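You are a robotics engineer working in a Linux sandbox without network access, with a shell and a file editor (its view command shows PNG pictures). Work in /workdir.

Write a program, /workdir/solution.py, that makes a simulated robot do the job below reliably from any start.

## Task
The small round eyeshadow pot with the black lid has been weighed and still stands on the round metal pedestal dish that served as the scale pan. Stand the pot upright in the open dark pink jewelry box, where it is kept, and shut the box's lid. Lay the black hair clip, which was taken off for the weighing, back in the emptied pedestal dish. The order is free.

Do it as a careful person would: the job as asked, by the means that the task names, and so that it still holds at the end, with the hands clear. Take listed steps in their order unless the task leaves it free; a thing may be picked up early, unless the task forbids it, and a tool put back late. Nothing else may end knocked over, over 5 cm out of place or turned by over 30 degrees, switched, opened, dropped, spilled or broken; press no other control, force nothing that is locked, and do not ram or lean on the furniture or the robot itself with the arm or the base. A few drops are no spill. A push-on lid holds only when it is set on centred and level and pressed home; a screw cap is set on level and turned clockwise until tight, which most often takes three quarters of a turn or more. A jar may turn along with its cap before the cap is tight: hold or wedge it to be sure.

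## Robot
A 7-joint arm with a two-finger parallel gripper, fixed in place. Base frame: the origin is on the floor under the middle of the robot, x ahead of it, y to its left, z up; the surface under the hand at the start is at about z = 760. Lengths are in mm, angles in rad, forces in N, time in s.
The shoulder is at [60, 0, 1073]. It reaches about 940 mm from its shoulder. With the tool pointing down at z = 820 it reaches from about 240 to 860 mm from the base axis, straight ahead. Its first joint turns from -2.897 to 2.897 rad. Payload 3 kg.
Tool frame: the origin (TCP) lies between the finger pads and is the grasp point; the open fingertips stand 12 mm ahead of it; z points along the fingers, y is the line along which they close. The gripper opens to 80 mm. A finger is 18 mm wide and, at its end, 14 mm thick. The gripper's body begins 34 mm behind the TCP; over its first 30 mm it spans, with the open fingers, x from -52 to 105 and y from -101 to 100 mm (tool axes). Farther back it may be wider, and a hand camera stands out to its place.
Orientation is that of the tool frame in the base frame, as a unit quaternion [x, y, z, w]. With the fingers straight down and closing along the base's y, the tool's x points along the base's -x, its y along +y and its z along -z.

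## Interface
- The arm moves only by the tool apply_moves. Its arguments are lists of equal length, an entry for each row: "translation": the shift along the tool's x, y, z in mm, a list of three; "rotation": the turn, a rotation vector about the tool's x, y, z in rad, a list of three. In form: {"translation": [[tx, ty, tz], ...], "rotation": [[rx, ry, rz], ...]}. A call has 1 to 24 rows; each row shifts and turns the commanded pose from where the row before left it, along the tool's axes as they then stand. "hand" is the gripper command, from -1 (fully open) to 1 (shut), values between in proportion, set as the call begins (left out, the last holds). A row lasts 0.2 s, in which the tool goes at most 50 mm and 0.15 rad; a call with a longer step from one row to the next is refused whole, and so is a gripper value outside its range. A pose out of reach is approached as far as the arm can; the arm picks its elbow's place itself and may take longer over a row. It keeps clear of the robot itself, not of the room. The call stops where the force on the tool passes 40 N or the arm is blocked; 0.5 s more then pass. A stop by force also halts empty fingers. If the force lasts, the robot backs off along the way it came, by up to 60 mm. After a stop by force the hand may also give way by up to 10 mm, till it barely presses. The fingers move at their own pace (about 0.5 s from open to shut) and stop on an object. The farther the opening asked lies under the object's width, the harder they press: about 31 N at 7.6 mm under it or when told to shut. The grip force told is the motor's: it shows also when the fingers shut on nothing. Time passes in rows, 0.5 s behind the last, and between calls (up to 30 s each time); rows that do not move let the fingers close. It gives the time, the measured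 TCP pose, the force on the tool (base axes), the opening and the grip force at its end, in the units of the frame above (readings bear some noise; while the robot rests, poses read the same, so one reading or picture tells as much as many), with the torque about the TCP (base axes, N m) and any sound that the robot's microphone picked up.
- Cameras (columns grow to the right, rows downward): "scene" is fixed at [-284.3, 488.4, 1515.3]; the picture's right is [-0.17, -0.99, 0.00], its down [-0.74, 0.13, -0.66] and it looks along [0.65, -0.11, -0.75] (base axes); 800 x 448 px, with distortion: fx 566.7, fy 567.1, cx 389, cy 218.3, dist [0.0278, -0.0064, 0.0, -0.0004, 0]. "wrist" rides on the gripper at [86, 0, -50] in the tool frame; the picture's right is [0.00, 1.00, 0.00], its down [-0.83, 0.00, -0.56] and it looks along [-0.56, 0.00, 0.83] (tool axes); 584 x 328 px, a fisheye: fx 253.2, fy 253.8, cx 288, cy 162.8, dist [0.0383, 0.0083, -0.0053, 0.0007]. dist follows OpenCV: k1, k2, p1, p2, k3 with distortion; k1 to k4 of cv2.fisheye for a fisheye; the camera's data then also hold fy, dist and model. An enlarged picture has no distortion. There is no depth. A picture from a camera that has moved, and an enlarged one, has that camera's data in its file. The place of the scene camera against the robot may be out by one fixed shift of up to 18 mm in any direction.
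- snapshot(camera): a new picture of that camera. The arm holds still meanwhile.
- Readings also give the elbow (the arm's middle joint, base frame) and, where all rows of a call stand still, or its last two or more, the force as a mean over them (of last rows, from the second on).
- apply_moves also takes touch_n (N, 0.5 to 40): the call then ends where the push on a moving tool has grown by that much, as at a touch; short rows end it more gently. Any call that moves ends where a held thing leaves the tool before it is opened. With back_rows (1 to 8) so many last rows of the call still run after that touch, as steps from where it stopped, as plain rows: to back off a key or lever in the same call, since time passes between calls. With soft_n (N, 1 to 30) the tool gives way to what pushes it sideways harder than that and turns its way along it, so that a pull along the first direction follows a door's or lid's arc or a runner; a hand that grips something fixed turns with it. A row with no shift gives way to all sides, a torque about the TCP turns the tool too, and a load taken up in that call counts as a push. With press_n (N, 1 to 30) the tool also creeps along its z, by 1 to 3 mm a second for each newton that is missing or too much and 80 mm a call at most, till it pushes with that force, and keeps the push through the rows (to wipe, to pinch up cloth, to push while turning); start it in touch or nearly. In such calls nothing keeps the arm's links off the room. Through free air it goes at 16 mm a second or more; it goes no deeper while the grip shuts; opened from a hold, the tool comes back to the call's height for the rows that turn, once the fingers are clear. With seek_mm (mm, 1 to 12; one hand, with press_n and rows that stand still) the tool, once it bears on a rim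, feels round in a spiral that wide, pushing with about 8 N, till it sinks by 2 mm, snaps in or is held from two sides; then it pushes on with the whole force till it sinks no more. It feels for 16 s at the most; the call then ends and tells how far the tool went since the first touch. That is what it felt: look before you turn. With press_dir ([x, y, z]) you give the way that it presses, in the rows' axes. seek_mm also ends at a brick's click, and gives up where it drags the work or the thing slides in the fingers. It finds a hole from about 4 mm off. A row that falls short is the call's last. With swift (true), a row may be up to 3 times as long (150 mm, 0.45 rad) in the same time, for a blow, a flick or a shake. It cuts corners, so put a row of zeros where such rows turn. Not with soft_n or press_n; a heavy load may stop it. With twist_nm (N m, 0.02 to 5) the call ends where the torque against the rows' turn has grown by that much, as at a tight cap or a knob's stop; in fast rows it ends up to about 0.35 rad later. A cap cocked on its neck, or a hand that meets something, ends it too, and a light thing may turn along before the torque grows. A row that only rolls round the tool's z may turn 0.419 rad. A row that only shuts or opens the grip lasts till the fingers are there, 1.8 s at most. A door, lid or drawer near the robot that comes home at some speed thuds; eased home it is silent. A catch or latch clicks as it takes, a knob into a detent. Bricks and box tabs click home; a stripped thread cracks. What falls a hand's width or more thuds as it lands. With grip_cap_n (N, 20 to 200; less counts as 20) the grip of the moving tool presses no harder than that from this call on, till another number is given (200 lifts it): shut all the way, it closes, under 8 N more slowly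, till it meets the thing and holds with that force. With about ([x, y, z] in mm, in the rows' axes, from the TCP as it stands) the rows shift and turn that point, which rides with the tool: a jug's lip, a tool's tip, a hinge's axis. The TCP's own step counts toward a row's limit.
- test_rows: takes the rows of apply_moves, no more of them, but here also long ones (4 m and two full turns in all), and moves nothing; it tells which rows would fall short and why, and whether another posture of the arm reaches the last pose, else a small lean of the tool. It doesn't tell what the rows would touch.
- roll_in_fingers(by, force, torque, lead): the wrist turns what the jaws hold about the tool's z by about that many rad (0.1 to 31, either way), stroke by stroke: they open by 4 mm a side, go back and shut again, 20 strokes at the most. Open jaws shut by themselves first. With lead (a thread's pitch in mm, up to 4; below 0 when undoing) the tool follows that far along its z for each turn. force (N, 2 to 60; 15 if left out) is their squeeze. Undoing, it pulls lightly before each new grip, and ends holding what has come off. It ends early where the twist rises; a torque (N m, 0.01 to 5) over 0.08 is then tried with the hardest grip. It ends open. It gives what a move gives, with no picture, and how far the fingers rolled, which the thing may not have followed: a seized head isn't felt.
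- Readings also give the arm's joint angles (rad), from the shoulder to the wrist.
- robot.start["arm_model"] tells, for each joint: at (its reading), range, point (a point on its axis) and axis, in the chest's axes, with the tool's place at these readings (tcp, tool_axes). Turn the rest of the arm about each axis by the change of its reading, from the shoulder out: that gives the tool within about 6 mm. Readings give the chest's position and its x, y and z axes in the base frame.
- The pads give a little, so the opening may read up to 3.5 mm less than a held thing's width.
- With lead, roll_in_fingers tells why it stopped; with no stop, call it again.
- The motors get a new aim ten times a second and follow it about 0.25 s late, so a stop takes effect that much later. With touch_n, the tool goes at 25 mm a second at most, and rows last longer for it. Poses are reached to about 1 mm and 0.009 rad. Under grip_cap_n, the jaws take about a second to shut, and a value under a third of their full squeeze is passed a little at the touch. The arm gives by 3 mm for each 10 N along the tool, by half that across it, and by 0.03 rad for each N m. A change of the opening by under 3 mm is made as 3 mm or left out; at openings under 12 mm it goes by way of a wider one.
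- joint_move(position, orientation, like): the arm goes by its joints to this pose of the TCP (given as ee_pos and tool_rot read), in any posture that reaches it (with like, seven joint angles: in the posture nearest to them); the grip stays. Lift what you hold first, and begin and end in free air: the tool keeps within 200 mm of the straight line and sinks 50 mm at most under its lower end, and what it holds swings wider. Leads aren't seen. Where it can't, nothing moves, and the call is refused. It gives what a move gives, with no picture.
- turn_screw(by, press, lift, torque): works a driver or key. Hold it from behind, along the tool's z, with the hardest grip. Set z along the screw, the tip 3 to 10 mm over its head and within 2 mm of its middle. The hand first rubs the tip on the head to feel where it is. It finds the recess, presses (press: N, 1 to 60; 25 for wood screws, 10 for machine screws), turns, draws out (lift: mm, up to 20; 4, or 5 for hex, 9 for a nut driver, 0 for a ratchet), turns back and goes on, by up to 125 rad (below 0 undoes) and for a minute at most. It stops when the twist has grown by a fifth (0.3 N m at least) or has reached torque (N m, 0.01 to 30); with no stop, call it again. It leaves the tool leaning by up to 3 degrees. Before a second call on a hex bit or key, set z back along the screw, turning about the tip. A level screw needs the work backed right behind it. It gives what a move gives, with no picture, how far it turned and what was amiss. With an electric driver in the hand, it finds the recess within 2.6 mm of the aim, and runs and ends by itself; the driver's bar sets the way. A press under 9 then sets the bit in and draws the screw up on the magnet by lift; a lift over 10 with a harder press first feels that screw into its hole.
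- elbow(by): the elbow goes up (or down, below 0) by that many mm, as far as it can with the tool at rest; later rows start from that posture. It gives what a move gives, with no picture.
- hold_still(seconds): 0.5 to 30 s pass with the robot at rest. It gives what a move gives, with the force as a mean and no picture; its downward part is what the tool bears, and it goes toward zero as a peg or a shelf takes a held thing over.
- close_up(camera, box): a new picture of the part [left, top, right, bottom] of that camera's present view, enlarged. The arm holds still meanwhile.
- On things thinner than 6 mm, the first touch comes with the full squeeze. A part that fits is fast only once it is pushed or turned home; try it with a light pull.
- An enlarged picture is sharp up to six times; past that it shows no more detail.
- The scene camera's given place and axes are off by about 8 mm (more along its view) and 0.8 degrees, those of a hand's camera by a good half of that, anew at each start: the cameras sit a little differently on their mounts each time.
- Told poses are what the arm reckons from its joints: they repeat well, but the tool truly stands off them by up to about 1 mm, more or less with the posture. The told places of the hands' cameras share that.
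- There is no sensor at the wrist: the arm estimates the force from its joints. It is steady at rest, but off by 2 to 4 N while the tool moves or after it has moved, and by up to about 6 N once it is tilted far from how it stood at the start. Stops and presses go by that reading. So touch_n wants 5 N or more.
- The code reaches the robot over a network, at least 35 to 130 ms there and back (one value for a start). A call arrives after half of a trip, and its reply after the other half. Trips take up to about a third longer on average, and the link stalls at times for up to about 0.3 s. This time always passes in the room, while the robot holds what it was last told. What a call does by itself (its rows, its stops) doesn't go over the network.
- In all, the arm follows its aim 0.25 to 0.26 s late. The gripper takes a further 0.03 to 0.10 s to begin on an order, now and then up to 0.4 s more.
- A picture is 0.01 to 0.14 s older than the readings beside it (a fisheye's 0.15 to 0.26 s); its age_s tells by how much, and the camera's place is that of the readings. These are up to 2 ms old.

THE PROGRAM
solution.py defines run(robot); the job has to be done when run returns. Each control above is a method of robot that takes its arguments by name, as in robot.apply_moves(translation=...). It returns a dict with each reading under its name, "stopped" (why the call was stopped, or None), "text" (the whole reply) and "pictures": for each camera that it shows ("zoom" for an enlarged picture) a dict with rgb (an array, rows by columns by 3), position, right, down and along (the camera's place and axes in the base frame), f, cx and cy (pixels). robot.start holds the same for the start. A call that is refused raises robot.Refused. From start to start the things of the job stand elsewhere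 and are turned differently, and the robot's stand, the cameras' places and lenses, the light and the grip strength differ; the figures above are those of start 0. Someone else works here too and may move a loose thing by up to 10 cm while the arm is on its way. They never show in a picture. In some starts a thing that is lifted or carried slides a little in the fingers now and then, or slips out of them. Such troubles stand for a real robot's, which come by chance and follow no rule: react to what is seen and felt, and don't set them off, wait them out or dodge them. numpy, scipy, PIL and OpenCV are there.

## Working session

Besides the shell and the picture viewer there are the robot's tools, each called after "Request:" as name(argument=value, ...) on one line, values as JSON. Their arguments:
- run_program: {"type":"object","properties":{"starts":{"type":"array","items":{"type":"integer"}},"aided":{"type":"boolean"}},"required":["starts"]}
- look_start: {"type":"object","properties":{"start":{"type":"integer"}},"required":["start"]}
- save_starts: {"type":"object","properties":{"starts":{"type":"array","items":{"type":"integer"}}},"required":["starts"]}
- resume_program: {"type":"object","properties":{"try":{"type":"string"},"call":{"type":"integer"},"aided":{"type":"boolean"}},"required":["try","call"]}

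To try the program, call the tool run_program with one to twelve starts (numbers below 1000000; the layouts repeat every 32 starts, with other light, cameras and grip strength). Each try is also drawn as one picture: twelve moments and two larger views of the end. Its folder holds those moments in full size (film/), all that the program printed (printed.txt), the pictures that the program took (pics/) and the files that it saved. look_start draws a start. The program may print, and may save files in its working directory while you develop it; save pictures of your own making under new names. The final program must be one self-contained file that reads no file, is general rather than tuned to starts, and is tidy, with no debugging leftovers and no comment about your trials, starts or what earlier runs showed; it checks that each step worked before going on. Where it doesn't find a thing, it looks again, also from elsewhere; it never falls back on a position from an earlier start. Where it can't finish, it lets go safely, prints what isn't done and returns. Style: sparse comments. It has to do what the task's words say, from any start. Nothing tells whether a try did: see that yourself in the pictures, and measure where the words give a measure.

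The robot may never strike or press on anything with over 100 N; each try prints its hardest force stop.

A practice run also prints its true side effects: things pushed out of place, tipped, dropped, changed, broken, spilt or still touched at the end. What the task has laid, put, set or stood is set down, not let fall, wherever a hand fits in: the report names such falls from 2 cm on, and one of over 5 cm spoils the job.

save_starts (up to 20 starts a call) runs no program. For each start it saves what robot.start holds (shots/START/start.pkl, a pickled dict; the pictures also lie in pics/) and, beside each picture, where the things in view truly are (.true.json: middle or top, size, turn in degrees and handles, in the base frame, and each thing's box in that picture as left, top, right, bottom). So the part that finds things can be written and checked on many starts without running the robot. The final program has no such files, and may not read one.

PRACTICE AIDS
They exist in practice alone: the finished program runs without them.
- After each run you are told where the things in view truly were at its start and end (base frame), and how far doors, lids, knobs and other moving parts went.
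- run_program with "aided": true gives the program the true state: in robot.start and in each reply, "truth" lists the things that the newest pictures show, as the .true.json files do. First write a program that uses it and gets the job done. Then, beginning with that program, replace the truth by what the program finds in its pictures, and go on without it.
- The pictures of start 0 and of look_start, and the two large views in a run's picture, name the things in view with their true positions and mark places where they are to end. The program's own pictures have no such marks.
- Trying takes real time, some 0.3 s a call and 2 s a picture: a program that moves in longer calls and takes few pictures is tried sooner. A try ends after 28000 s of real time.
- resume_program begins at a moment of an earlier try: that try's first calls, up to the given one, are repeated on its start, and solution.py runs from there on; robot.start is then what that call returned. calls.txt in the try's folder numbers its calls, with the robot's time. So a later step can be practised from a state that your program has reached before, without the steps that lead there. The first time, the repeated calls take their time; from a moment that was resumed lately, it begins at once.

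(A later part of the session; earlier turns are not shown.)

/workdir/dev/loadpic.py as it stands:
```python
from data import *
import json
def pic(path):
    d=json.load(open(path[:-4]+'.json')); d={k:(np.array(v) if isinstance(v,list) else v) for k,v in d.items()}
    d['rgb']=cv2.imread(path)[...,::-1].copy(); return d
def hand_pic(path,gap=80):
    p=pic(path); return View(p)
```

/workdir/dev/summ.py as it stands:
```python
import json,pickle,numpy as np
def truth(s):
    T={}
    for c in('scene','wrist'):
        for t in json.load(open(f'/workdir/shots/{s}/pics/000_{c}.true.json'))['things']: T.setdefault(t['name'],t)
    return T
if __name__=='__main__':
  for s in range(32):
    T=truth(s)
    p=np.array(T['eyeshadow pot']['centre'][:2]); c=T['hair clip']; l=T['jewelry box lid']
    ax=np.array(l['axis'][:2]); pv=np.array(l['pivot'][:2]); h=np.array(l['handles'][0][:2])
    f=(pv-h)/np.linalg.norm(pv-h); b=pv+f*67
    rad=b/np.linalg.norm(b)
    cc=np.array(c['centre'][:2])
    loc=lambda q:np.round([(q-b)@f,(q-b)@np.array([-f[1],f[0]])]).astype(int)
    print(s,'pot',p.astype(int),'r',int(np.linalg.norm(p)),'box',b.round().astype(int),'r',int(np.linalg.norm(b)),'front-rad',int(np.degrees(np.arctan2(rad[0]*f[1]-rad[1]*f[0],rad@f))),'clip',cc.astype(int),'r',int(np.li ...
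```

```bash
cd /workdir; ls runs/049_start26/pics | tail -70 | tr '\n' ' '; ls runs/049_start26/film; cat dev/potsheet2.py; grep -h "close_on" runs/049_start*/log.txt | head -60
```

```text
026_zoom.json 026_zoom.png 040_zoom.json 040_zoom.png 044_zoom.json 044_zoom.png 047_wrist.json 047_wrist.png 048_zoom.json 048_zoom.png 049_scene.json 049_scene.png 050_wrist.json 050_wrist.png 053_zoom.json 053_zoom.png 055_zoom.json 055_zoom.png 058_zoom.json 058_zoom.png 060_zoom.json 060_zoom.png 063_zoom.json 063_zoom.png 065_zoom.json 065_zoom.png 068_wrist.json 068_wrist.png 070_zoom.json 070_zoom.png 074_zoom.json 074_zoom.png 082_wrist.json 082_wrist.png 088_zoom.json 088_zoom.png 090_wrist.json 090_wrist.png 094_wrist.json 094_wrist.png 096_wrist.json 096_wrist.png 104_wrist.json 104_wrist.png 106_wrist.json 106_wrist.png 117_scene.json 117_scene.png 118_wrist.json 118_wrist.png 120_zoom.json 120_zoom.png 123_zoom.json 123_zoom.png 135_zoom.json 135_zoom.png 137_zoom.json 137_zoom.png 138_scene.json 138_scene.png 139_wrist.json 139_wrist.png 141_zoom.json 141_zoom.png 144_zoom.json 144_zoom.png 151_zoom.json 151_zoom.png 158_zoom.json 158_zoom.png 00_0s.png
01_10s.png
02_32s.png
03_51s.png
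04_70s.png
05_85s.png
06_118s.png
07_148s.png
08_176s.png
09_197s.png
10_230s.png
11_267s.png
from loadpic import *
import re
ims=[]
for r in sorted(glob.glob('/workdir/runs/'+sys.argv[1]+'_start*')):
    n=int(r.split('start')[1]); b=box_of(truth(n%32)); best=None
    for f in sorted(glob.glob(r+'/pics/*zoom.png')):
        v=View(pic(f))
        if np.abs(b.local(v.on_level(v.size/2,TABLE+20))[:2]).max()<130 and (pink_patch(v) is not None) and np.median(np.log(v.rgb+8)@[1,-1.9,.9])>.5: best=v
    im=np.ascontiguousarray(cv2.resize(best.rgb,(300,300))).astype(np.uint8) if best else np.zeros((300,300,3),np.uint8)
    cv2.putText(im,str(n),(5,30),0,1,(0,255,0),2); ims.append(im)
sheet(ims,6,h=190)
[24 t39] close_on 44.2 z 859.1
[63 t113] close_on 44.2 z 785.6
[102 t199] close_on TROUBLE the fingers did not get hold of the thing
[118 t232] close_on 10.2 z 772.5
[138 t268] close_on 9.7 z 851.3
[24 t41] close_on 44.0 z 859.8
[34 t61] close_on 44.3 z 859.9
[56 t101] close_on 45.0 z 786.4
[98 t192] close_on TROUBLE the fingers did not get hold of the thing
[113 t220] close_on 10.2 z 774.0
[24 t52] close_on 43.5 z 860.1
[45 t105] close_on 44.2 z 785.7
[87 t202] close_on 10.2 z 772.5
[109 t246] close_on TROUBLE the fingers did not get hold of the thing
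[126 t282] close_on 9.9 z 775.2
[24 t52] close_on 43.8 z 860.2
[47 t99] close_on 44.2 z 785.8
[83 t177] close_on 9.9 z 772.8
[102 t212] close_on 10.2 z 772.7
[120 t249] close_on 9.9 z 772.8
[24 t39] close_on 44.0 z 860.1
[66 t123] close_on TROUBLE the fingers did not get hold of the thing
[82 t154] close_on 9.9 z 773.8
[101 t188] close_on 9.6 z 773.6
[24 t49] close_on 43.8 z 859.7
[61 t132] close_on 43.2 z 787.1
[102 t213] close_on 10.2 z 772.5
[121 t250] close_on 10.2 z 772.2
[24 t37] close_on 44.1 z 860.1
[25 t54] close_on 44.0 z 859.3
[49 t115] close_on 43.8 z 786.6
[89 t197] close_on 9.8 z 775.1
```

View /workdir/runs/049_start26/film.png

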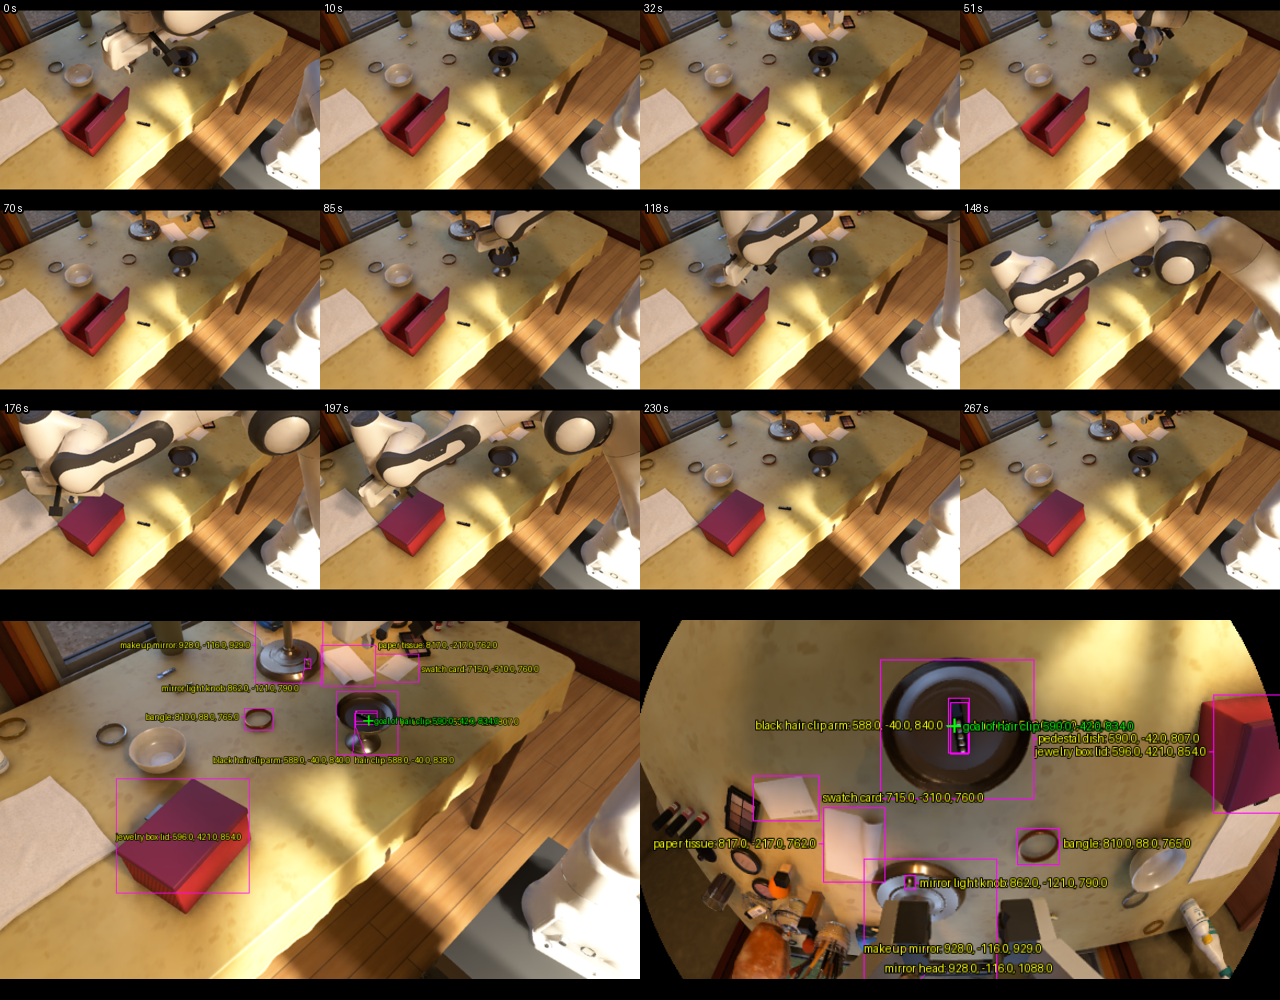

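```bash
cd /workdir; python3 -c "
import cv2,numpy as np
ims=[cv2.resize(cv2.imread('runs/049_start26/pics/%03d_zoom.png'%i),(400,400)) for i in (26,70,74,88)]
cv2.imwrite('dev/g.png',np.hstack(ims))"; cat dev/x_flip.py | head -30; grep -n "class PotSearch" -A95 dev/p2b_find.py
```

```text
def true_pot(j):
    j.eyes.wide(); T = SPY.T; p = T['eyeshadow pot']; c = np.array(p['centre'], float); l = np.array(T['eyeshadow pot lid']['centre'], float)
    up = (l - c) / length(l - c)
    if p['tilt'] < 20: up = Z
    elif p['tilt'] > 160: up = -Z
    else: up[2] = 0; up /= length(up)
    LOG('TRUE', p, T['eyeshadow pot lid']['centre']); return Pot(c + 2 * up, up)
def photos(j, c):
    a = j.arm.model.bearing(c)
    for yaw, h in ((-1.2, 275), (0.3, 190), (1.6, 190)):
        j.look_at(c, c + circle(30, 6) + 10 * Z, max(h, c[2] - TABLE + h - 60), a + yaw); j.eyes.close(c, 55)
    LOG('photos', SPY.n)
def put(j, spot, drop=0):
    t = pot_righting(j.arm, j.room, j.held, spot + drop * Z); s = t.strokes[j.arm.approach(j.room, t)]
    j.lower(s, 1); j.release(POT_GAP, s)
def run(robot):
    global SPY
    SPY = Spy(robot); j = Job(SPY); j.survey(); j.find_pot(); j.take_pot()
    spot = np.array([600., 230, 760]); j.see_pot = lambda: None
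    put(j, spot); photos(j, spot); p = true_pot(j)
    j.pot = Pot(p.centre, -Z); j.take_pot(); put(j, spot); photos(j, spot); p = true_pot(j)
    j.pot = Pot(p.centre, -p.up); j.take_pot(); put(j, spot); photos(j, spot); p = true_pot(j)
    j.pot = Pot(p.centre, Z); j.take_pot(); d = j.room.dish + DISH_FLOOR * Z; put(j, d + [8, 5, 0]); photos(j, d); p = true_pot(j)
    j.pot = Pot(p.centre, -Z); j.take_pot(); put(j, d, 3); photos(j, d); p = true_pot(j)
177:class PotSearch:
178-    """Slides the pot's edges over a picture, on the surface through a point and near that point."""
179-    CELL, WAYS = 0.8, 16
180-
181-    def __init__(self, view, floor, half):
182-        self.eye, self.floor, self.half = view.position, floor, half
183-        points = level_grid(floor + 20 * Z, half + 42, self.CELL)
184-        colours, clear = view.sample(points)
185-        dx, dy = slopes(colours, clear)
186-        broad = np.hypot(*map(length, slopes(ndimage.gaussian_filter(colours, (2.5, 2.5, 0)), clear)))
187-        size = np.hypot(length(dx), length(dy)) + 1e-6
188-        sharp = np.clip((size - 1.1 * broad) / 0.025 - 0.2, 0, 1)
189-        shares = [(length(dy * x - dx * y) / size) ** 2 for x, y, _ in circle(1.0, 2 * self.WAYS)[:self.WAYS]]
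190-        self.edges = np.float32(sharp * np.clip((np.array(shares) - 0.65) / 0.25, -0.4, 1))
191-        self.green = ndimage.gaussian_filter(colours[..., 1], 2)
192-        self.red = ndimage.gaussian_filter(colours[..., 0], 2) - self.green
193-        self.corner = points[0, 0]
194-
195-    def on_plane(self, points):
196-        rays = points - self.eye
197-        return (self.eye + rays * (self.corner - self.eye)[2] / rays[:, 2:] - self.corner) / self.CELL
198-
199-    def mean(self, layers, points, shifts):
200-        """The mean of each point's layer at that point, for a grid of shifts."""
201-        firsts, seconds = (self.on_plane(points + shift) for shift in shifts[0, :2])
202-        return np.mean([cv2.warpAffine(layer, np.array([[step, 0, u], [0, step, v]]), shifts.shape[:2],
203-                                       flags=cv2.INTER_LINEAR | cv2.WARP_INVERSE_MAP)
204-                        for layer, (u, v, _), step in zip(layers, firsts, (seconds - firsts)[:, 0])], 0)
205-
206-    def match(self, pot, half, step):
207-        """The pot's best place within half of this one, with a score up to 1."""
208-        shifts = level_grid(0 * Z, half, step)
209-        points, ways = pot_edges(pot, self.eye)
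210-        runs = self.on_plane(points + ways) - self.on_plane(points)
211-        bins = np.round(np.arctan2(runs[:, 1], runs[:, 0]) / np.pi * self.WAYS).astype(int) % self.WAYS
212-        scores = self.mean([self.edges[i] for i in bins], points, shifts)
213-        if not pot.level:
214-            spokes = pot.ring(POT_RADIUS, 24)
215-            ridge = pot.centre + spokes[np.argsort(spokes @ (pot.centre - self.eye))[:7]]
216-            body, lid = (self.mean([self.red] * 7, ridge + along * pot.up, shifts) for along in (-6, 7))
217-            scores *= np.clip(0.4 + (body - lid) / 0.25, 0, 1)
218-        if self.floor[2] == TABLE:
219-            top, table = (self.mean([self.green] * 8, pot.centre + 12 * Z + circle(radius, 8), shifts)
220-                          for radius in (10, 36))
221-            scores *= np.clip((table - top) / 0.4, 0, 1)
222-        return scores.max(), Pot(pot.centre + shifts.reshape(-1, 3)[scores.argmax()], pot.up)
223-
224-    def matches(self, pots, half, step):
225-        return sorted((self.match(pot, half, step) for pot in pots), key=lambda pair: -pair[0])
226-
227-    def level(self):
228-        pots = [Pot(self.floor + POT_HEIGHT / 2 * Z, up) for up in (Z, -Z)]
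229-        score, pot = self.matches(pots, self.half, self.CELL)[0]
230-        return score, Pot(pot.centre, Z)
231-
232-    def on_side(self):
233-        """Lying, the pot slopes a little, since its lid is wider than its body."""
234-        pots = [Pot(self.floor + 21 * Z, up) for up in circle(np.cos(0.07), 60) + np.sin(0.07) * Z]
235-        pots = [Pot(pot.centre, turned(Z, turn) @ pot.up) for _, pot in self.matches(pots, self.half, 1.2)[:4]
236-                for turn in np.radians([-2, 0, 2])]
237-        return self.matches(pots, 2.4, 0.6)[0]
238-
239-
240-def pot_sightings(view, floor, half):
241-    """The pot near this point of a surface, level or else on its side, as a (misfit, pot) pair."""
242-    search = PotSearch(view, floor, half)
243-    score, pot = search.level()
244-    if score < 0.65:
245-        score, pot = max((score, pot), search.on_side(), key=lambda pair: pair[0])
246-    if score > 0.52:
247-        yield 1 - score, pot
248-
249-
250-def pot_hints(view, near):
251-    """Dark patches of the pot's size on the table, as (misfit, pot) pairs; nearer ones fit better."""
252-    points = level_grid(on_table(near) + 20 * Z, 360, 3.0)
253-    colours, clear = view.sample(points)
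254-    green = np.where(clear, colours[..., 1], np.nan)
255-    inner = np.max([np.roll(green, step, (1, 0)) for step in circle(3, 8)[:, :2].round().astype(int)], 0)
256-    outer = np.array([np.roll(green, step, (1, 0)) for step in circle(12, 16)[:, :2].round().astype(int)])
257-    votes = ndimage.gaussian_filter(np.nan_to_num(np.clip((outer - inner - 0.15) / 0.3, 0, 1)).mean(0), 1)
258-    away = length(points - points[len(points) // 2, len(points) // 2])
259-    peaks = (votes == ndimage.maximum_filter(votes, 15)) & (votes > 0.55) & (away < 320) & in_reach(points)
260-    return [(misfit, Pot(place, Z)) for misfit, place in zip((away / 500 - votes)[peaks], points[peaks])]
261-
262-
263-# ---------------------------------------------------------------- finding the clip
264-
265-@dataclass
266-class Blob:
267-    centre: np.ndarray
268-    yaw: float
269-    long: float
270-    wide: float
271-    fill: float
272-    contrast: float
```

View /workdir/dev/g.png

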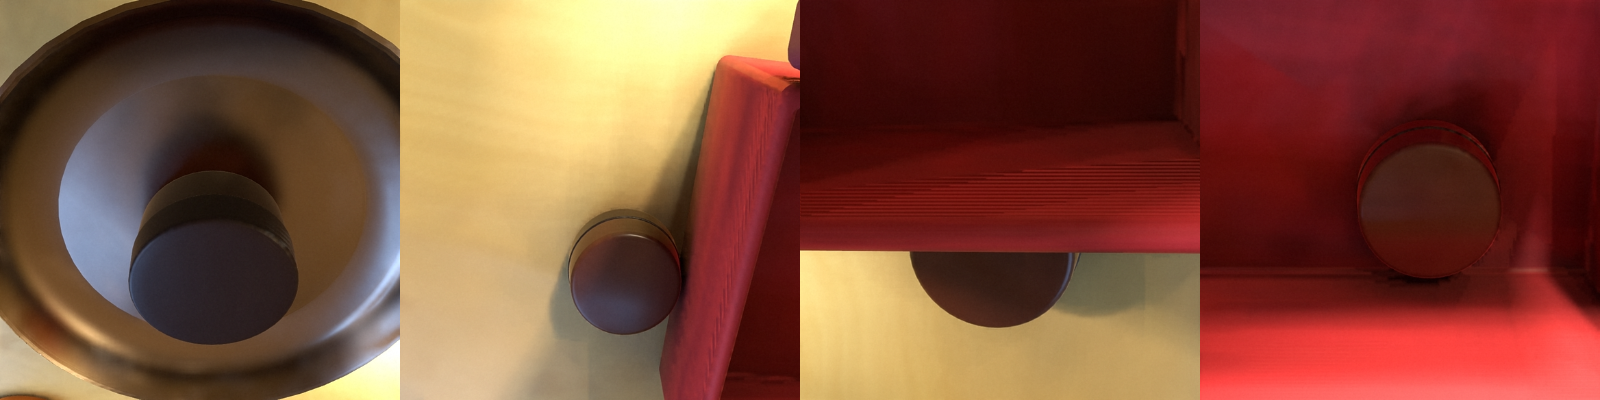

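```bash
cd /workdir/dev; cat p2a_view.py; sed -n 1,176p p2b_find.py; cat loadpic.py; for f in t_pot4.py t_pot5.py t_top.py; do echo "## $f"; cat $f; done
```

```text
# ---------------------------------------------------------------- pictures

class View:
    """A picture with its camera; mount corrects the camera's place (mm) and turn in its own axes."""

    def __init__(self, picture, hidden=NO_LOAD, mount=np.zeros(6)):
        self.picture, self.rgb = picture, np.asarray(picture['rgb'], np.float32)
        self.focal = np.array([picture['f'], picture.get('fy', picture['f'])])
        self.middle = np.array([picture['cx'], picture['cy']])
        self.size = np.array(self.rgb.shape[1::-1])
        self.fisheye = picture.get('model') == 'fisheye'
        self.dist = np.array(picture.get('dist', np.zeros(5)), float)
        self.remount(mount)
        clear = np.ones(self.rgb.shape[:2], np.uint8)
        for ball in hidden:
            away = length(ball[:3] - self.position)
            if (ball[:3] - self.position) @ self.axes[:, 2] > 0.4 * away:
                spot, edge = self.project([ball[:3], ball[:3] + (ball[3] + 4) * self.axes[:, 0]])
                cv2.circle(clear, spot.round().astype(int).tolist(), int(length(edge - spot)), 0, -1)
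        if self.fisheye:
            pixels = np.indices(clear.shape)[::-1].transpose(1, 2, 0)
            clear[length(pixels - (self.size - 1) / 2) > 0.48 * self.size[0]] = 0
        self.clear = clear

    def remount(self, mount):
        told = camera_axes(self.picture)
        self.position, self.axes = self.picture['position'] + told @ mount[:3], told @ rotation(mount[3:])
        return self

    def bend(self, radius):
        """From the tangent (or, for a fisheye, the angle) off the axis to the picture's radius."""
        terms = self.dist[:4] if self.fisheye else self.dist[[0, 1, 4]]
        return radius * np.polyval([*terms[::-1], 1], radius ** 2)

    def project(self, points):
        p = (np.asarray(points) - self.position) @ self.axes
        across = length(p[..., :2]) + 1e-9
        angle = np.minimum(np.arctan2(across, p[..., 2]), 1.5 if self.fisheye else 1.0)
        radius = self.bend(angle if self.fisheye else np.tan(angle))
        return self.middle + self.focal * p[..., :2] * (radius / across)[..., None]

    def rays(self, pixels):
        flat = (np.asarray(pixels, float) - self.middle) / self.focal
        radius = bent = length(flat) + 1e-9
        for _ in range(8):
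            radius = radius * bent / self.bend(radius)
        angle = radius if self.fisheye else np.arctan(radius)
        own = np.concatenate([flat * (np.sin(angle) / bent)[..., None], np.cos(angle)[..., None]], -1)
        return own @ self.axes.T

    def on_level(self, pixels, z):
        rays = self.rays(pixels)
        return self.position + rays * ((z - self.position[2]) / np.minimum(rays[..., 2], -1e-3))[..., None]

    def sample(self, points):
        """The log colours at a table of points, and which of these are in plain sight."""
        pixels = self.project(points).astype(np.float32)
        colours = cv2.remap(self.rgb, pixels, None, cv2.INTER_LINEAR, borderMode=cv2.BORDER_REPLICATE)
        return np.log(colours + 8), cv2.remap(self.clear, pixels, None, cv2.INTER_NEAREST) > 0


def level_grid(centre, half, cell):
    steps = np.arange(-round(half / cell), round(half / cell) + 1) * cell
    return centre + steps[None, :, None] * X + steps[:, None, None] * Y


def ray_gap(origin, rays, low, high):
    """How far rays pass outside a block (below zero: through it)."""
    half, offset = np.subtract(high, low) / 2, origin - np.add(high, low) / 2
    normals = np.cross(rays[:, None], np.eye(3))
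    normals /= length(normals)[..., None] + 1e-9
    gaps = (np.abs(normals @ offset) - np.abs(normals) @ half).max(1)
    return np.where(rays @ offset < 0, gaps, 200.0)


def box_gaps(box, origin, rays):
    """How far rays pass outside the body and the lid, whose rounded edges make them look smaller."""
    origin, rays, lid = box.local(origin), rays @ turned(Z, box.yaw), turned(Y, -box.lid)
    body, slab = np.array([*BOX_HALF, BOX_RIM]) - 1.5, np.array([LID_LENGTH, BOX_HALF[1], LID_THICK - 2])
    return (ray_gap(origin, rays, body * (-1, -1, 0), body),
            ray_gap((origin - HINGE) @ lid, rays @ lid, [1, -BOX_HALF[1], 1.5], slab))


# ---------------------------------------------------------------- finding the box

class PinkPatch:
    """The box's part of a picture, as rays through its outline and through the area round it."""

    def __init__(self, view, mask):
        self.view, self.middle = view, np.argwhere(mask)[:, ::-1].mean(0)
        contours = cv2.findContours(mask.astype(np.uint8), cv2.RETR_EXTERNAL, cv2.CHAIN_APPROX_NONE)[0]
        rim = np.vstack([contour[:, 0] for contour in contours])
        rim = rim[cv2.erode(view.clear, np.ones((7, 7)), borderValue=0)[rim[:, 1], rim[:, 0]] > 0]
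        self.rim = view.rays(rim[::1 + len(rim) // 300])
        around = (ndimage.distance_transform_edt(~mask) < 0.5 * np.sqrt(mask.sum())) & (view.clear > 0)
        rows, columns = np.random.default_rng(0).permutation(np.argwhere(around))[:4000].T
        self.area, self.pink = view.rays(np.column_stack([columns, rows])), mask[rows, columns]
        self.bluish = np.log(view.rgb[rows, columns] + 8) @ [-1, 0, 1]

    def fit(self, box, scales, stiffness):
        origin, first = self.view.position, np.array([*box.foot[:2], 100 * box.yaw, 100 * box.lid])
        blur = 0.3 * length(box.foot + BOX_RIM * Z - origin) / self.view.focal[0]

        def make(x):
            return Box(on_table(x), x[2] / 100, np.clip(x[3] / 100, 0, LID_OPEN))

        def misses(x, scale):
            gaps = (np.minimum(*box_gaps(make(x), origin, self.rim)) + blur) / scale
            return np.r_[gaps / np.sqrt(1 + gaps ** 2), stiffness * (x - first), x[3] - 100 * make(x).lid]

        x = first
        for scale in scales:
            x = optimize.least_squares(misses, x, args=(scale,), x_scale=10.0, ftol=1e-3, max_nfev=25).x
        return make(x)

    def match(self, box):
        """How well the box covers the pink (up to 1), with its lid on the bluer part."""
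        body, lid = box_gaps(box, self.view.position, self.area)
        inside = np.minimum(body, lid) < 0
        wrong = (self.pink & ~inside).sum() + 0.5 * (inside & ~self.pink).sum()
        lid_only, body_only = self.pink & (lid < 0) & (body > 0), self.pink & (body < 0) & (lid > 0)
        swapped = (min(lid_only.sum(), body_only.sum()) > 20
                   and self.bluish[lid_only].mean() < self.bluish[body_only].mean())
        return 1 - wrong / max(self.pink.sum(), 1) - 0.1 * swapped

    def centred(self, yaw, lid):
        box = Box(on_table(self.view.on_level(self.middle, TABLE + BOX_RIM)), yaw, lid)
        drop = TABLE + BOX_RIM - self.view.position[2]
        for _ in range(3):
            inside = np.minimum(*box_gaps(box, self.view.position, self.area)) < 0
            if inside.any():
                seen, told = (self.area[part].mean(0) for part in (self.pink, inside))
                box.foot = on_table(box.foot + drop * (seen / min(seen[2], -0.1) - told / min(told[2], -0.1)))
        return box

    def search(self, yaws, lids):
        tries = sorted((self.centred(yaw, lid) for yaw, lid in product(yaws, lids)), key=self.match)
        return max((self.fit(box, (15, 4, 2), 0.004) for box in tries[-6:]), key=self.match)


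def pink_patch(view, near=None):
    """Near a known place even faintly pink faces count; elsewhere they would take in the walls."""
    pinkness = np.log(cv2.GaussianBlur(view.rgb, (0, 0), 0.8) + 8) @ [1, -1.9, 0.9]
    mask = (pinkness > (0.62 if near is None else 0.33)) & (view.clear > 0)
    if near is not None:
        rays = view.rays(np.argwhere(mask)[:, ::-1])
        mask[mask.copy()] = length(np.cross(rays, near + BOX_RIM * Z - view.position)) < 270
    mask = cv2.morphologyEx(mask.astype(np.uint8), cv2.MORPH_OPEN, np.ones((3, 3)))
    labels, count = ndimage.label(cv2.dilate(mask, np.ones((11, 11))))
    sizes = ndimage.sum(mask * np.clip(pinkness - 0.5, 0, 0.5), labels, range(count + 1))
    if sizes.max() < 300:
        return None
    patch = PinkPatch(view, ndimage.binary_fill_holes((labels == sizes.argmax()) & (mask > 0)))
    return patch if len(patch.rim) > 40 else None


# ---------------------------------------------------------------- finding the dish

def trace_ring(view, centre, size, reaches):
    """Fits a level circle to the dark-to-light steps near it; returns its centre and its points."""
    spokes, radius = circle(1.0, 72), size
    sigma = max(0.4, 0.7 * length(centre - view.position) / view.focal[0]) / 0.2
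    for reach in reaches:
        radii = radius + np.arange(-reach - 2, reach + 2.01, 0.2)
        points = centre + spokes[:, None] * radii[:, None]
        colours, clear = view.sample(points)
        light = np.exp(colours[..., :2]).mean(-1)
        steps = ndimage.gaussian_filter1d(light / light.mean(1, keepdims=True), sigma, order=1, mode='nearest')
        steps *= 2.5 * sigma * (np.abs(radii - radius) <= reach)
        edge = points[range(72), steps.argmax(1)][clear.all(1) & (steps.max(1) > 0.2)]
        if len(edge) < 12:
            return centre, edge
        fit = optimize.least_squares(lambda x: np.r_[length(edge[:, :2] - x[:2]) - x[2], [x[2] - size] * 3],
                                     [*centre[:2], radius], loss='soft_l1', f_scale=reach / 8)
        centre, radius = np.array([*fit.x[:2], centre[2]]), fit.x[2]
    return centre, edge[np.abs(fit.fun[:-3]) < 0.4 * reaches[-1]]


def ring_mean(value, radius, cell, count=48):
    """For each cell of a grid, the mean over a ring round it of the map value(outward direction)."""
    total = 0
    for out in circle(1.0, count):
        votes = value(out).astype(np.float32)
        shift = np.column_stack([np.eye(2), -out[:2] * radius / cell])
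        total = total + cv2.warpAffine(votes, shift, votes.shape[::-1])
    return total / count


def slopes(colours, clear):
    clear = ndimage.binary_erosion(clear, iterations=2)[..., None]
    return [2.5 * clear * ndimage.gaussian_filter(colours, (1, 1, 0), order=order)
            for order in ((0, 1, 0), (1, 0, 0))]


def dish_votes(view, points, cell, darkness):
    """For each point of a level grid, how much is seen round it of the rim of a dish this dark."""
    colours, clear = view.sample(points)
    dx, dy = (slope[..., :2].mean(-1) for slope in slopes(colours, clear))
    size = np.hypot(dx, dy) + 1e-6
    votes = ring_mean(lambda out: np.minimum(size / 0.35, 1)
                      * np.clip(((dx * out[0] + dy * out[1]) / size - 0.85) / 0.1, 0, 1), DISH_RADIUS, cell)
    floor, wall, table = (ring_mean(lambda _: colours[..., 1], radius, cell, 16) for radius in (30, 60, 80))
    return votes * np.clip(1 + (table - np.minimum(floor, wall) - darkness) / 0.6, 0, 1)


def dish_places(views):
    """The likeliest places of the dish; the views may disagree by a few centimetres."""
    points = level_grid((TABLE + DISH_RIM) * Z, FAR + 100, 4.0)
    maps = [dish_votes(view, points, 4.0, 0.9) * view.sample(points)[1] * in_reach(points) for view in views]
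    wide = [ndimage.maximum_filter(votes, 21) for votes in maps]
    total = np.max([votes * (1.1 + sum(wide) - own) for votes, own in zip(maps, wide)], 0)
    for _ in range(2):
        if total.max() > 0.55:
            place = points.reshape(-1, 3)[total.argmax()]
            total[length(points - place) < 90] = 0
            yield on_table(place)


def dish_rim(view, near, half, darkness=0.9):
    """The dish's foot and the points seen of its rim, or None."""
    points = level_grid(near + DISH_RIM * Z, half + DISH_RADIUS + 20, 2.0)
    votes = dish_votes(view, points, 2.0, darkness)
    centre, edge = trace_ring(view, points.reshape(-1, 3)[votes.argmax()], DISH_RADIUS, (5, 2.5))
    return (on_table(centre), edge) if votes.max() > 0.45 and len(edge) > 30 else None


def calibrate(rims, foot):
    """The hand camera's mount and the dish's foot, from the rim's pixels in several views."""
    def misses(x):
        rings = [length(view.remount(x[:6]).on_level(pixels, TABLE + DISH_RIM)[:, :2] - x[6:8]) - x[8]
                 for view, pixels in rims]
        return np.concatenate([x[:3] / 3, x[3:6] / 0.005, (x[8:] - DISH_RADIUS) / 0.4, 0.6 * np.concatenate(rings)])

    fit = optimize.least_squares(misses, [*np.zeros(6), *foot[:2], DISH_RADIUS],
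                                 x_scale=[1, 1, 1, 0.004, 0.004, 0.004, 1, 1, 1])
    if np.std(fit.fun[7:]) > 0.6:
        raise Trouble('the views of the dish do not agree')
    return fit.x[:6], on_table(fit.x[6:])


# ---------------------------------------------------------------- finding the pot

def pot_edges(pot, eye):
    """Points on the edges that show of the pot, and the way that these run."""
    if pot.level:
        spokes = circle(21.6 if pot.up[2] > 0 else 20.4, 48)
        return pot.centre + POT_HEIGHT / 2 * Z + spokes, np.cross(Z, spokes) / 20
    sight, spokes = eye - pot.centre, pot.ring(1.0, 28)
    side = np.cross(pot.up, sight) / length(np.cross(pot.up, sight))
    points = [pot.centre + step * pot.up + sign * radius * side
              for step, radius in ((-9, 21.1), (-3, 21.1), (4, 21.9), (9, 21.9)) for sign in (-1, 1)]
    ways = [pot.up] * len(points)
    for step, radius in ((12.3, 22.0), (0.7, 21.6), (-12.7, 20.4)):
        seen = spokes[(spokes @ sight > 30) | (step * (sight @ pot.up) > 400)]
        points += [*(pot.centre + step * pot.up + radius * seen)]
        ways += [*np.cross(pot.up, seen)]
    return np.array(points), np.array(ways)


from data import *
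import json
def pic(path):
    d=json.load(open(path[:-4]+'.json')); d={k:(np.array(v) if isinstance(v,list) else v) for k,v in d.items()}
    d['rgb']=cv2.imread(path)[...,::-1].copy(); return d
def hand_pic(path,gap=80):
    p=pic(path); return View(p)
## t_pot4.py
from t_pot3 import *
ims=[]
for kind,n,v,fl,half,pot in C:
    if pot is not None and not pot.level and n in ('105/d040_near','105/d127_near','109/d040_near','105/d3_dish2','106/d1_dish2','134/w331','134/w379','9/w054','112/d0_dish0','134/w033'):
        up=pot.up*[1,1,0]; pot=Pot(pot.centre,up/length(up))
        s=PotSearch(v,np.r_[pot.centre[:2],fl[2]],4); sc,p=s.best([Pot(pot.centre,u) for u in pot.up@turned(Z,np.radians(np.arange(-12,13,2)))],4,.5)
        P=level_grid(np.r_[pot.centre[:2],fl[2]+20],46,.2); col=np.exp(v.sample(P)[0]); col=(col/np.percentile(col[130:330,130:330],97))**.7*230
        im=np.ascontiguousarray(np.clip(col,0,255).astype(np.uint8)); pts,ways=pot_edges(p,v.position); uv=s.on_plane(pts)[:,:2]
        runs=s.on_plane(pts+ways)-s.on_plane(pts); bins=np.round(np.arctan2(runs[:,1],runs[:,0])/np.pi*16).astype(int)%16
        for (a,b),k in zip(uv,bins):
            e=ndimage.map_coordinates(s.edges[k],[[b],[a]],order=1)[0]; cv2.circle(im,(int(a*4+(230-4*(s.red.shape[0]-1)/2)),int(b*4+(230-4*(s.red.shape[0]-1)/2))),2,(0,255,0) if e>.5 else (255,255,0) if e>.15 else (255,0,0),-1)
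        cv2.putText(im,f'{n} {sc:.2f}',(4,16),0,.55,(255,255,255),1); ims.append(im[50:-50,50:-50] if 0 else im)
sheet(ims,5,h=400)
## t_pot5.py
from t_pot3 import *
import data
P=dict(a=12.3,ra=22.,b=1.5,rb=22.,c=-12.3,rc=20.8,sl=21.5,sb=21.5,t=.07,h=22.)
def edges(pot,eye):
    sight, spokes = eye - pot.centre, pot.ring(1.0, 28)
    side = np.cross(pot.up, sight) / length(np.cross(pot.up, sight))
    points = [pot.centre + step * pot.up + sign * (P['sl'] if step>0 else P['sb']) * side for step in (-9, -3, 4, 9) for sign in (-1, 1)]
    ways = [pot.up] * len(points)
    for step, radius in ((P['a'],P['ra']), (P['b'],P['rb']), (P['c'],P['rc'])):
        seen = spokes[(spokes @ sight > 30) | ((abs(step)>5)&(step * (sight @ pot.up) > 400))]
        points += [*(pot.centre + step * pot.up + radius * seen)]
        ways += [*np.cross(pot.up, seen)]
    return np.array(points), np.array(ways)
PotSearch.match.__globals__['pot_edges']=edges
S=[]; seen=set()
for kind,n,v,fl,half,pot in C:
    if pot is not None and not pot.level and not (n.startswith('107/d') and n[5] in '3456'):
        S.append((PotSearch(v,np.r_[pot.centre[:2],fl[2]],4),pot,fl[2]))
def score():
    o=[]
    for s,pot,z in S:
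        y=np.arctan2(pot.up[1],pot.up[0])
        o.append(s.best([Pot(np.r_[pot.centre[:2],z+P['h']],heading(y+d)*np.cos(P['t'])+np.sin(P['t'])*Z) for d in np.radians(np.arange(-6,7,3))],3,.5)[0])
    return np.mean(o),np.min(o)
best=score(); print(len(S),best)
for it in range(3):
  for k in P:
    st={'t':.02}.get(k,.4)
    for d in (st,-st):
        while True:
            P[k]+=d; s=score()
            if s[0]>best[0]+1e-3: best=s
            else: P[k]-=d; break
  print(best,{k:round(v,2) for k,v in P.items()},flush=True)
## t_top.py
from data import *
ims=[]
for n in range(32):
    vs=[a for k in (n,n+32) if k<52 for a in starts([k])]; T=vs[0][3]; b=box_of(T); d=np.array([*T['eyeshadow pot']['centre'][:2],760.])
    a=np.arctan2(*(d+b.foot)[1::-1]); c=heading(a)*700+765*Z
    P=level_grid(np.zeros(3),500,4.)@turned(Z,a+np.pi/2).T; P=P[:,::-1]+c
    im=np.zeros(P.shape); 
    for v in [x[2] for x in vs]+[x[1] for x in vs][::-1]:
        col,ok=v.sample(P); im[ok]=np.exp(col[ok])-8
    for p,cl in ((b.foot,(0,255,0)),(d,(0,255,255)),(b.on_lid([150,0,0]),(255,255,255))):
        i=np.unravel_index(length(P[...,:2]-p[:2]).argmin(),P.shape[:2]); cv2.circle(im,(int(i[1]),int(i[0])),3,cl,-1)
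    ims.append(im[:200]*1.2)
sheet(ims,7)
```

```bash
cd /workdir/dev; cat t_pot3.py | head -60; cat data.py; cat spy.py; ls ../runs | tr '\n' ' ' | fold -w 200 | head -30
```

```text
from data import *
from multiprocessing import Pool
np.set_printoptions(suppress=True,linewidth=160,precision=1); M=pickle.load(open('mounts.pkl','rb'))
def cases():
    g=np.random.default_rng(0)
    for n,v,T,d in wshots('02[012]_*/d*.pkl'):
        if 'wide' in n or 'scene' in n: continue
        c,up=d['pot']; pot=Pot(c,up); 
        if 'dish' in n:
            yield 'dish',n,v,d['dish']+74*Z,36,pot
        else: yield n.split('_')[-1][:4],n,v,np.r_[c[:2]+g.uniform(-12,12,2),834 if c[2]>830 else 760],28,pot
    for k in (30,33,90,133,187,232,281,331,379):
        for n,v,T,d in wshots(f'019_start134/w{k:03d}.pkl'): yield 'dish',n,v,np.array([414,471,834.]),36,Pot(np.array([392.5,492.5,856]),np.array([.71,-.71,0]))
    for k in (52,54,56):
        for n,v,T,d in wshots(f'017_start9/w{k:03d}.pkl'): yield 'tabl',n,v,np.array([606,217,760.]),28,Pot(np.array([601,225,782.5]),heading(np.radians(-18.)))
    for r in M:
        for n,vs,T,d in list(shots(r+'/v*_pot.pkl'))[:3]:
            t=np.array(T['eyeshadow pot']['centre'],float); yield 'old',n,vs[-1].remount(M[r]),np.r_[t[:2]+[6,-9],834 if t[2]>830 else 765],28,Pot(t+2*Z,Z)
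        for n,vs,T,d in list(shots(r+'/v*_dish.pkl'))[3:4]: yield 'empty',n,vs[-1].remount(M[r]),np.array([*T['clip stand']['top'][:2],834.]),36,None
        for n,vs,T,d in list(shots(r+'/v04_box.pkl')):
            for al in (-48,48): yield 'ebox',n,vs[-1].remount(M[r]),box_of(T).world([0,al,5]),42,None
C=list(cases())
def one(i):
    kind,n,v,fl,half,pot=C[i]; t=time.time(); s=PotSearch(v,fl,half); a,b=s.level(),s.on_side()
    att='none' if pot is None else 'side' if not pot.level else 'up' if pot.up[2]>0 else 'down'
    p=(b if att=='side' else a)[1]
    err=0 if pot is None else length((p.centre-pot.centre)[:2]); ang=np.degrees(np.arccos(np.clip(p.up@pot.up,-1,1))) if att=='side' else 0
    return kind,att,n,a[0],b[0],err,ang,time.time()-t
if __name__=='__main__':
  with Pool(2) as p: R=p.map(one,range(len(C)))
  pickle.dump(R,open('pot3.res','wb'))
  for key in sorted({r[:2] for r in R}):
    S=[r for r in R if r[:2]==key]; A=np.array([r[3:] for r in S])
    print(key,len(S),'level %.2f/%.2f/%.2f'%tuple(np.percentile(A[:,0],[0,50,100])),'side %.2f/%.2f/%.2f'%tuple(np.percentile(A[:,1],[0,50,100])),'err %.1f/%.1f'%tuple(np.percentile(A[:,2],[50,100])),'ang %.0f'%A[:,3].max(),'t %.2f'%A[:,4].mean())
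  for r in R:
    own,other=(r[4],r[3]) if r[1]=='side' else (r[3],r[4])
    if r[1]!='none' and (own<.5 or own<other+.05 or r[5]>4): print(r[:3],np.round(r[3:7],2).tolist())
import sys,glob,pickle,time,os; sys.path.insert(0,'/workdir/dev')
os.environ['OMP_NUM_THREADS']='1'
exec(''.join(open('/workdir/dev/'+f).read() for f in ('p0_head.py','p1_motion.py','aid.py','p2a_view.py')))
for f in ('p2b_find.py',):
    if os.path.exists('/workdir/dev/'+f): exec(open('/workdir/dev/'+f).read())
from summ import truth
def hidden(pos,axes,gap,load=NO_LOAD):
    b=np.vstack([PALM[PALM[:,2]>-60][:,:],finger_balls(gap),load]); b=b[b[:,0]<40]
    return np.column_stack([pos+b[:,:3]@axes.T,b[:,3]])
def starts(ns):
    for n in ns:
        s=pickle.load(open(f'/workdir/shots/{n}/start.pkl','rb')); T=truth(n)
        h=hidden(np.array(s['ee_pos']),Rotation.from_quat(s['tool_rot']).as_matrix(),80)
        yield n,View(s['pictures']['scene']),View(s['pictures']['wrist'],h),T,s
def shots(pat):
    for f in sorted(glob.glob('/workdir/runs/'+pat)):
        d=pickle.load(open(f,'rb')); h=hidden(d['pos'],d['axes'],d['gap'],d['load'])
        yield f.split('start')[-1][:-4],[View(p,h) for p in d['pics']],d['T'],d
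def box_of(T):
    if 'jewelry box' in T:
        y=np.radians(T['jewelry box']['yaw']-90); c=np.array(T['jewelry box']['centre'])-3*heading(y); c[2]=TABLE
        return Box(c,y,np.radians(T['jewelry box lid']['now']))
    return true_box(T)
def sheet(ims,cols,out='/workdir/dev/g.png',h=None):
    ims=[np.clip(i,0,255).astype(np.uint8) for i in ims]; ims=[i if i.ndim==3 else np.dstack([i]*3) for i in ims]
    if h: ims=[cv2.resize(i,(int(i.shape[1]*h/i.shape[0]),h),interpolation=cv2.INTER_AREA) for i in ims]
    rows=[np.hstack(ims[i:i+cols]) for i in range(0,len(ims),cols)]; W=max(r.shape[1] for r in rows)
    cv2.imwrite(out,np.vstack([np.pad(r,((0,0),(0,W-r.shape[1]),(0,0))) for r in rows])[...,::-1])
def wshots(pat):
    for f in sorted(glob.glob('/workdir/runs/'+pat)):
        d=pickle.load(open(f,'rb')); h=hidden(d['pos'],d['axes'],d['gap'],d['load'])
        yield f.split('start')[-1][:-4],View(d['pics'][0],h,d['mount']),d['T'],d


# ======== development hooks
import pickle, time
class Spy:
    def __init__(s, robot):
        s._r = robot; s.start = robot.start; s.Refused = robot.Refused; s.T = {}; s.n = 0; s.t = 0; s.see(robot.start)
    def see(s, r):
        s.t = r.get('t', s.t)
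        if 'joint angles' in r:
            with open('joints.txt', 'a') as f: print(s.n, r['joint angles'], r['ee_pos'], r['tool_rot'], r.get('elbow'), r['finger_gap'], file=f)
        for t in r.get('truth', []):
            o = s.T.get(t['name'])
            if t['name'] == 'hair clip':
                arm = [x for x in r['truth'] if x['name'] == 'black hair clip arm']
                ref = arm[0] if arm else o
                if ref is None or length(np.subtract(t['centre'], ref['centre'])) > (30 if arm else 110): continue
            s.T[t['name']] = t
        for l in r['text'].split('\n'):
            if l.startswith(('heard', 'out of')) or (l.startswith('stopped') and 'touch' not in l): LOG(f'call {s.n}', l[:110])
    def __getattr__(s, k):
        def f(**a):
            r = getattr(s._r, k)(**a); s.n += 1; s.see(r); return r
        return f
def LOG(*a):
    with open('log.txt', 'a') as f: print(*a, file=f)
def traced(cls, name, show):
    old = getattr(cls, name)
    def new(self, *a, **k):
        try: r = old(self, *a, **k)
        except Trouble as e:
            LOG(f'[{SPY.n} t{SPY.t:.0f}] {name} TROUBLE {e}'); raise
        with np.printoptions(precision=1, suppress=True, linewidth=200): LOG(f'[{SPY.n} t{SPY.t:.0f}] {name}', show(self, r))
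        return r
    new.__name__ = name; setattr(cls, name, new)
def boxs(j, r): b = j.room.box; return b and f'{r} {b.foot[:2]} {np.degrees(b.yaw):.1f} lid {np.degrees(b.lid):.0f}'
for n in ('box_from', 'check_box'): traced(Job, n, boxs)
traced(Job, 'see_dish', lambda j, r: f'{j.room.dish[:2]} {len(r[1])}')
traced(Job, 'survey', lambda j, r: f'{j.room.dish[:2]} {j.eyes.mount[:3]} {np.degrees(j.eyes.mount[3:])}')
for n in ('see_pot', 'find_pot'): traced(Job, n, lambda j, r: j.pot)
traced(Job, 'see_clip', lambda j, r: f'{j.clip.centre} {np.degrees(j.clip.yaw):.0f}')
traced(Job, 'lower', lambda j, r: f'short {r:.1f} at {j.arm.position} {np.degrees(j.arm.pose[3:])} gap {j.arm.gap} f {j.arm.reply["ft_force"]}')
traced(Job, 'close_on', lambda j, r: f'{j.arm.gap} z {j.arm.position[2]}')
for n in ('stow_pot', 'shut_lid', 'lay_clip'): traced(Job, n, lambda j, r: r)
_hv = Eyes.hand_view
def hand_view(self, picture):
    pickle.dump(dict(pics=[picture], T=dict(SPY.T), pos=self.arm.position, axes=self.arm.axes, gap=self.arm.gap, load=self.arm.load, mount=self.mount, joints=self.arm.joints), open(f'w{SPY.n:03d}.pkl', 'wb'))
    return _hv(self, picture)
Eyes.hand_view = hand_view
_run = run
def run(robot):
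    global SPY
    SPY = Spy(robot); t = time.process_time(); _run(SPY); LOG('cpu', time.process_time() - t, 'calls', SPY.n)
003_start0 004_start0 005_start7 006_start25 007_start25 007_start8 008_start9 009_start9 010_start13 010_start25 010_start26 011_start13 011_start25 012_start15 012_start29 012_start4 013_start9 014_
start12 014_start15 014_start18 014_start20 014_start27 014_start29 014_start3 014_start4 016_start9 017_start9 018_start100 018_start101 018_start102 018_start103 018_start104 018_start105 019_start1
06 019_start107 019_start108 019_start109 019_start110 019_start111 019_start112 019_start134 020_start105 020_start109 020_start134 021_start107 021_start108 021_start109 021_start110 021_start134 02
2_start106 022_start107 022_start112 022_start125 023_start0 023_start10 023_start12 023_start6 024_start0 025_start0 026_start1 026_start17 026_start20 026_start22 026_start26 026_start28 027_start20
 028_start2 028_start20 028_start26 028_start27 028_start30 029_start18 029_start21 029_start24 029_start31 030_start19 030_start3 030_start31 031_start25 031_start31 032_start160 032_start161 032_sta
rt163 032_start179 032_start183 032_start185 032_start187 032_start189 032_start190 032_start191 033_start162 033_start177 033_start178 033_start180 033_start181 033_start199 033_start206 033_start219
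 035_start219 036_start11 037_start11 038_start219 038_start27 038_start31 039_start182 039_start184 039_start186 039_start188 039_start215 039_start231 039_start238 039_start251 040_start300 040_star
t301 040_start302 040_start303 040_start304 040_start305 040_start306 040_start307 040_start308 040_start309 040_start310 040_start311 041_start301 041_start304 041_start306 042_start301 043_start301 
044_start301 045_start301 046_start312 046_start313 046_start314 046_start315 046_start316 046_start317 046_start318 046_start319 046_start320 046_start321 046_start322 046_start323 047_start319 048_s
tart319 049_start0 049_start14 049_start19 049_start20 049_start24 049_start26 049_start3 049_start6 
```

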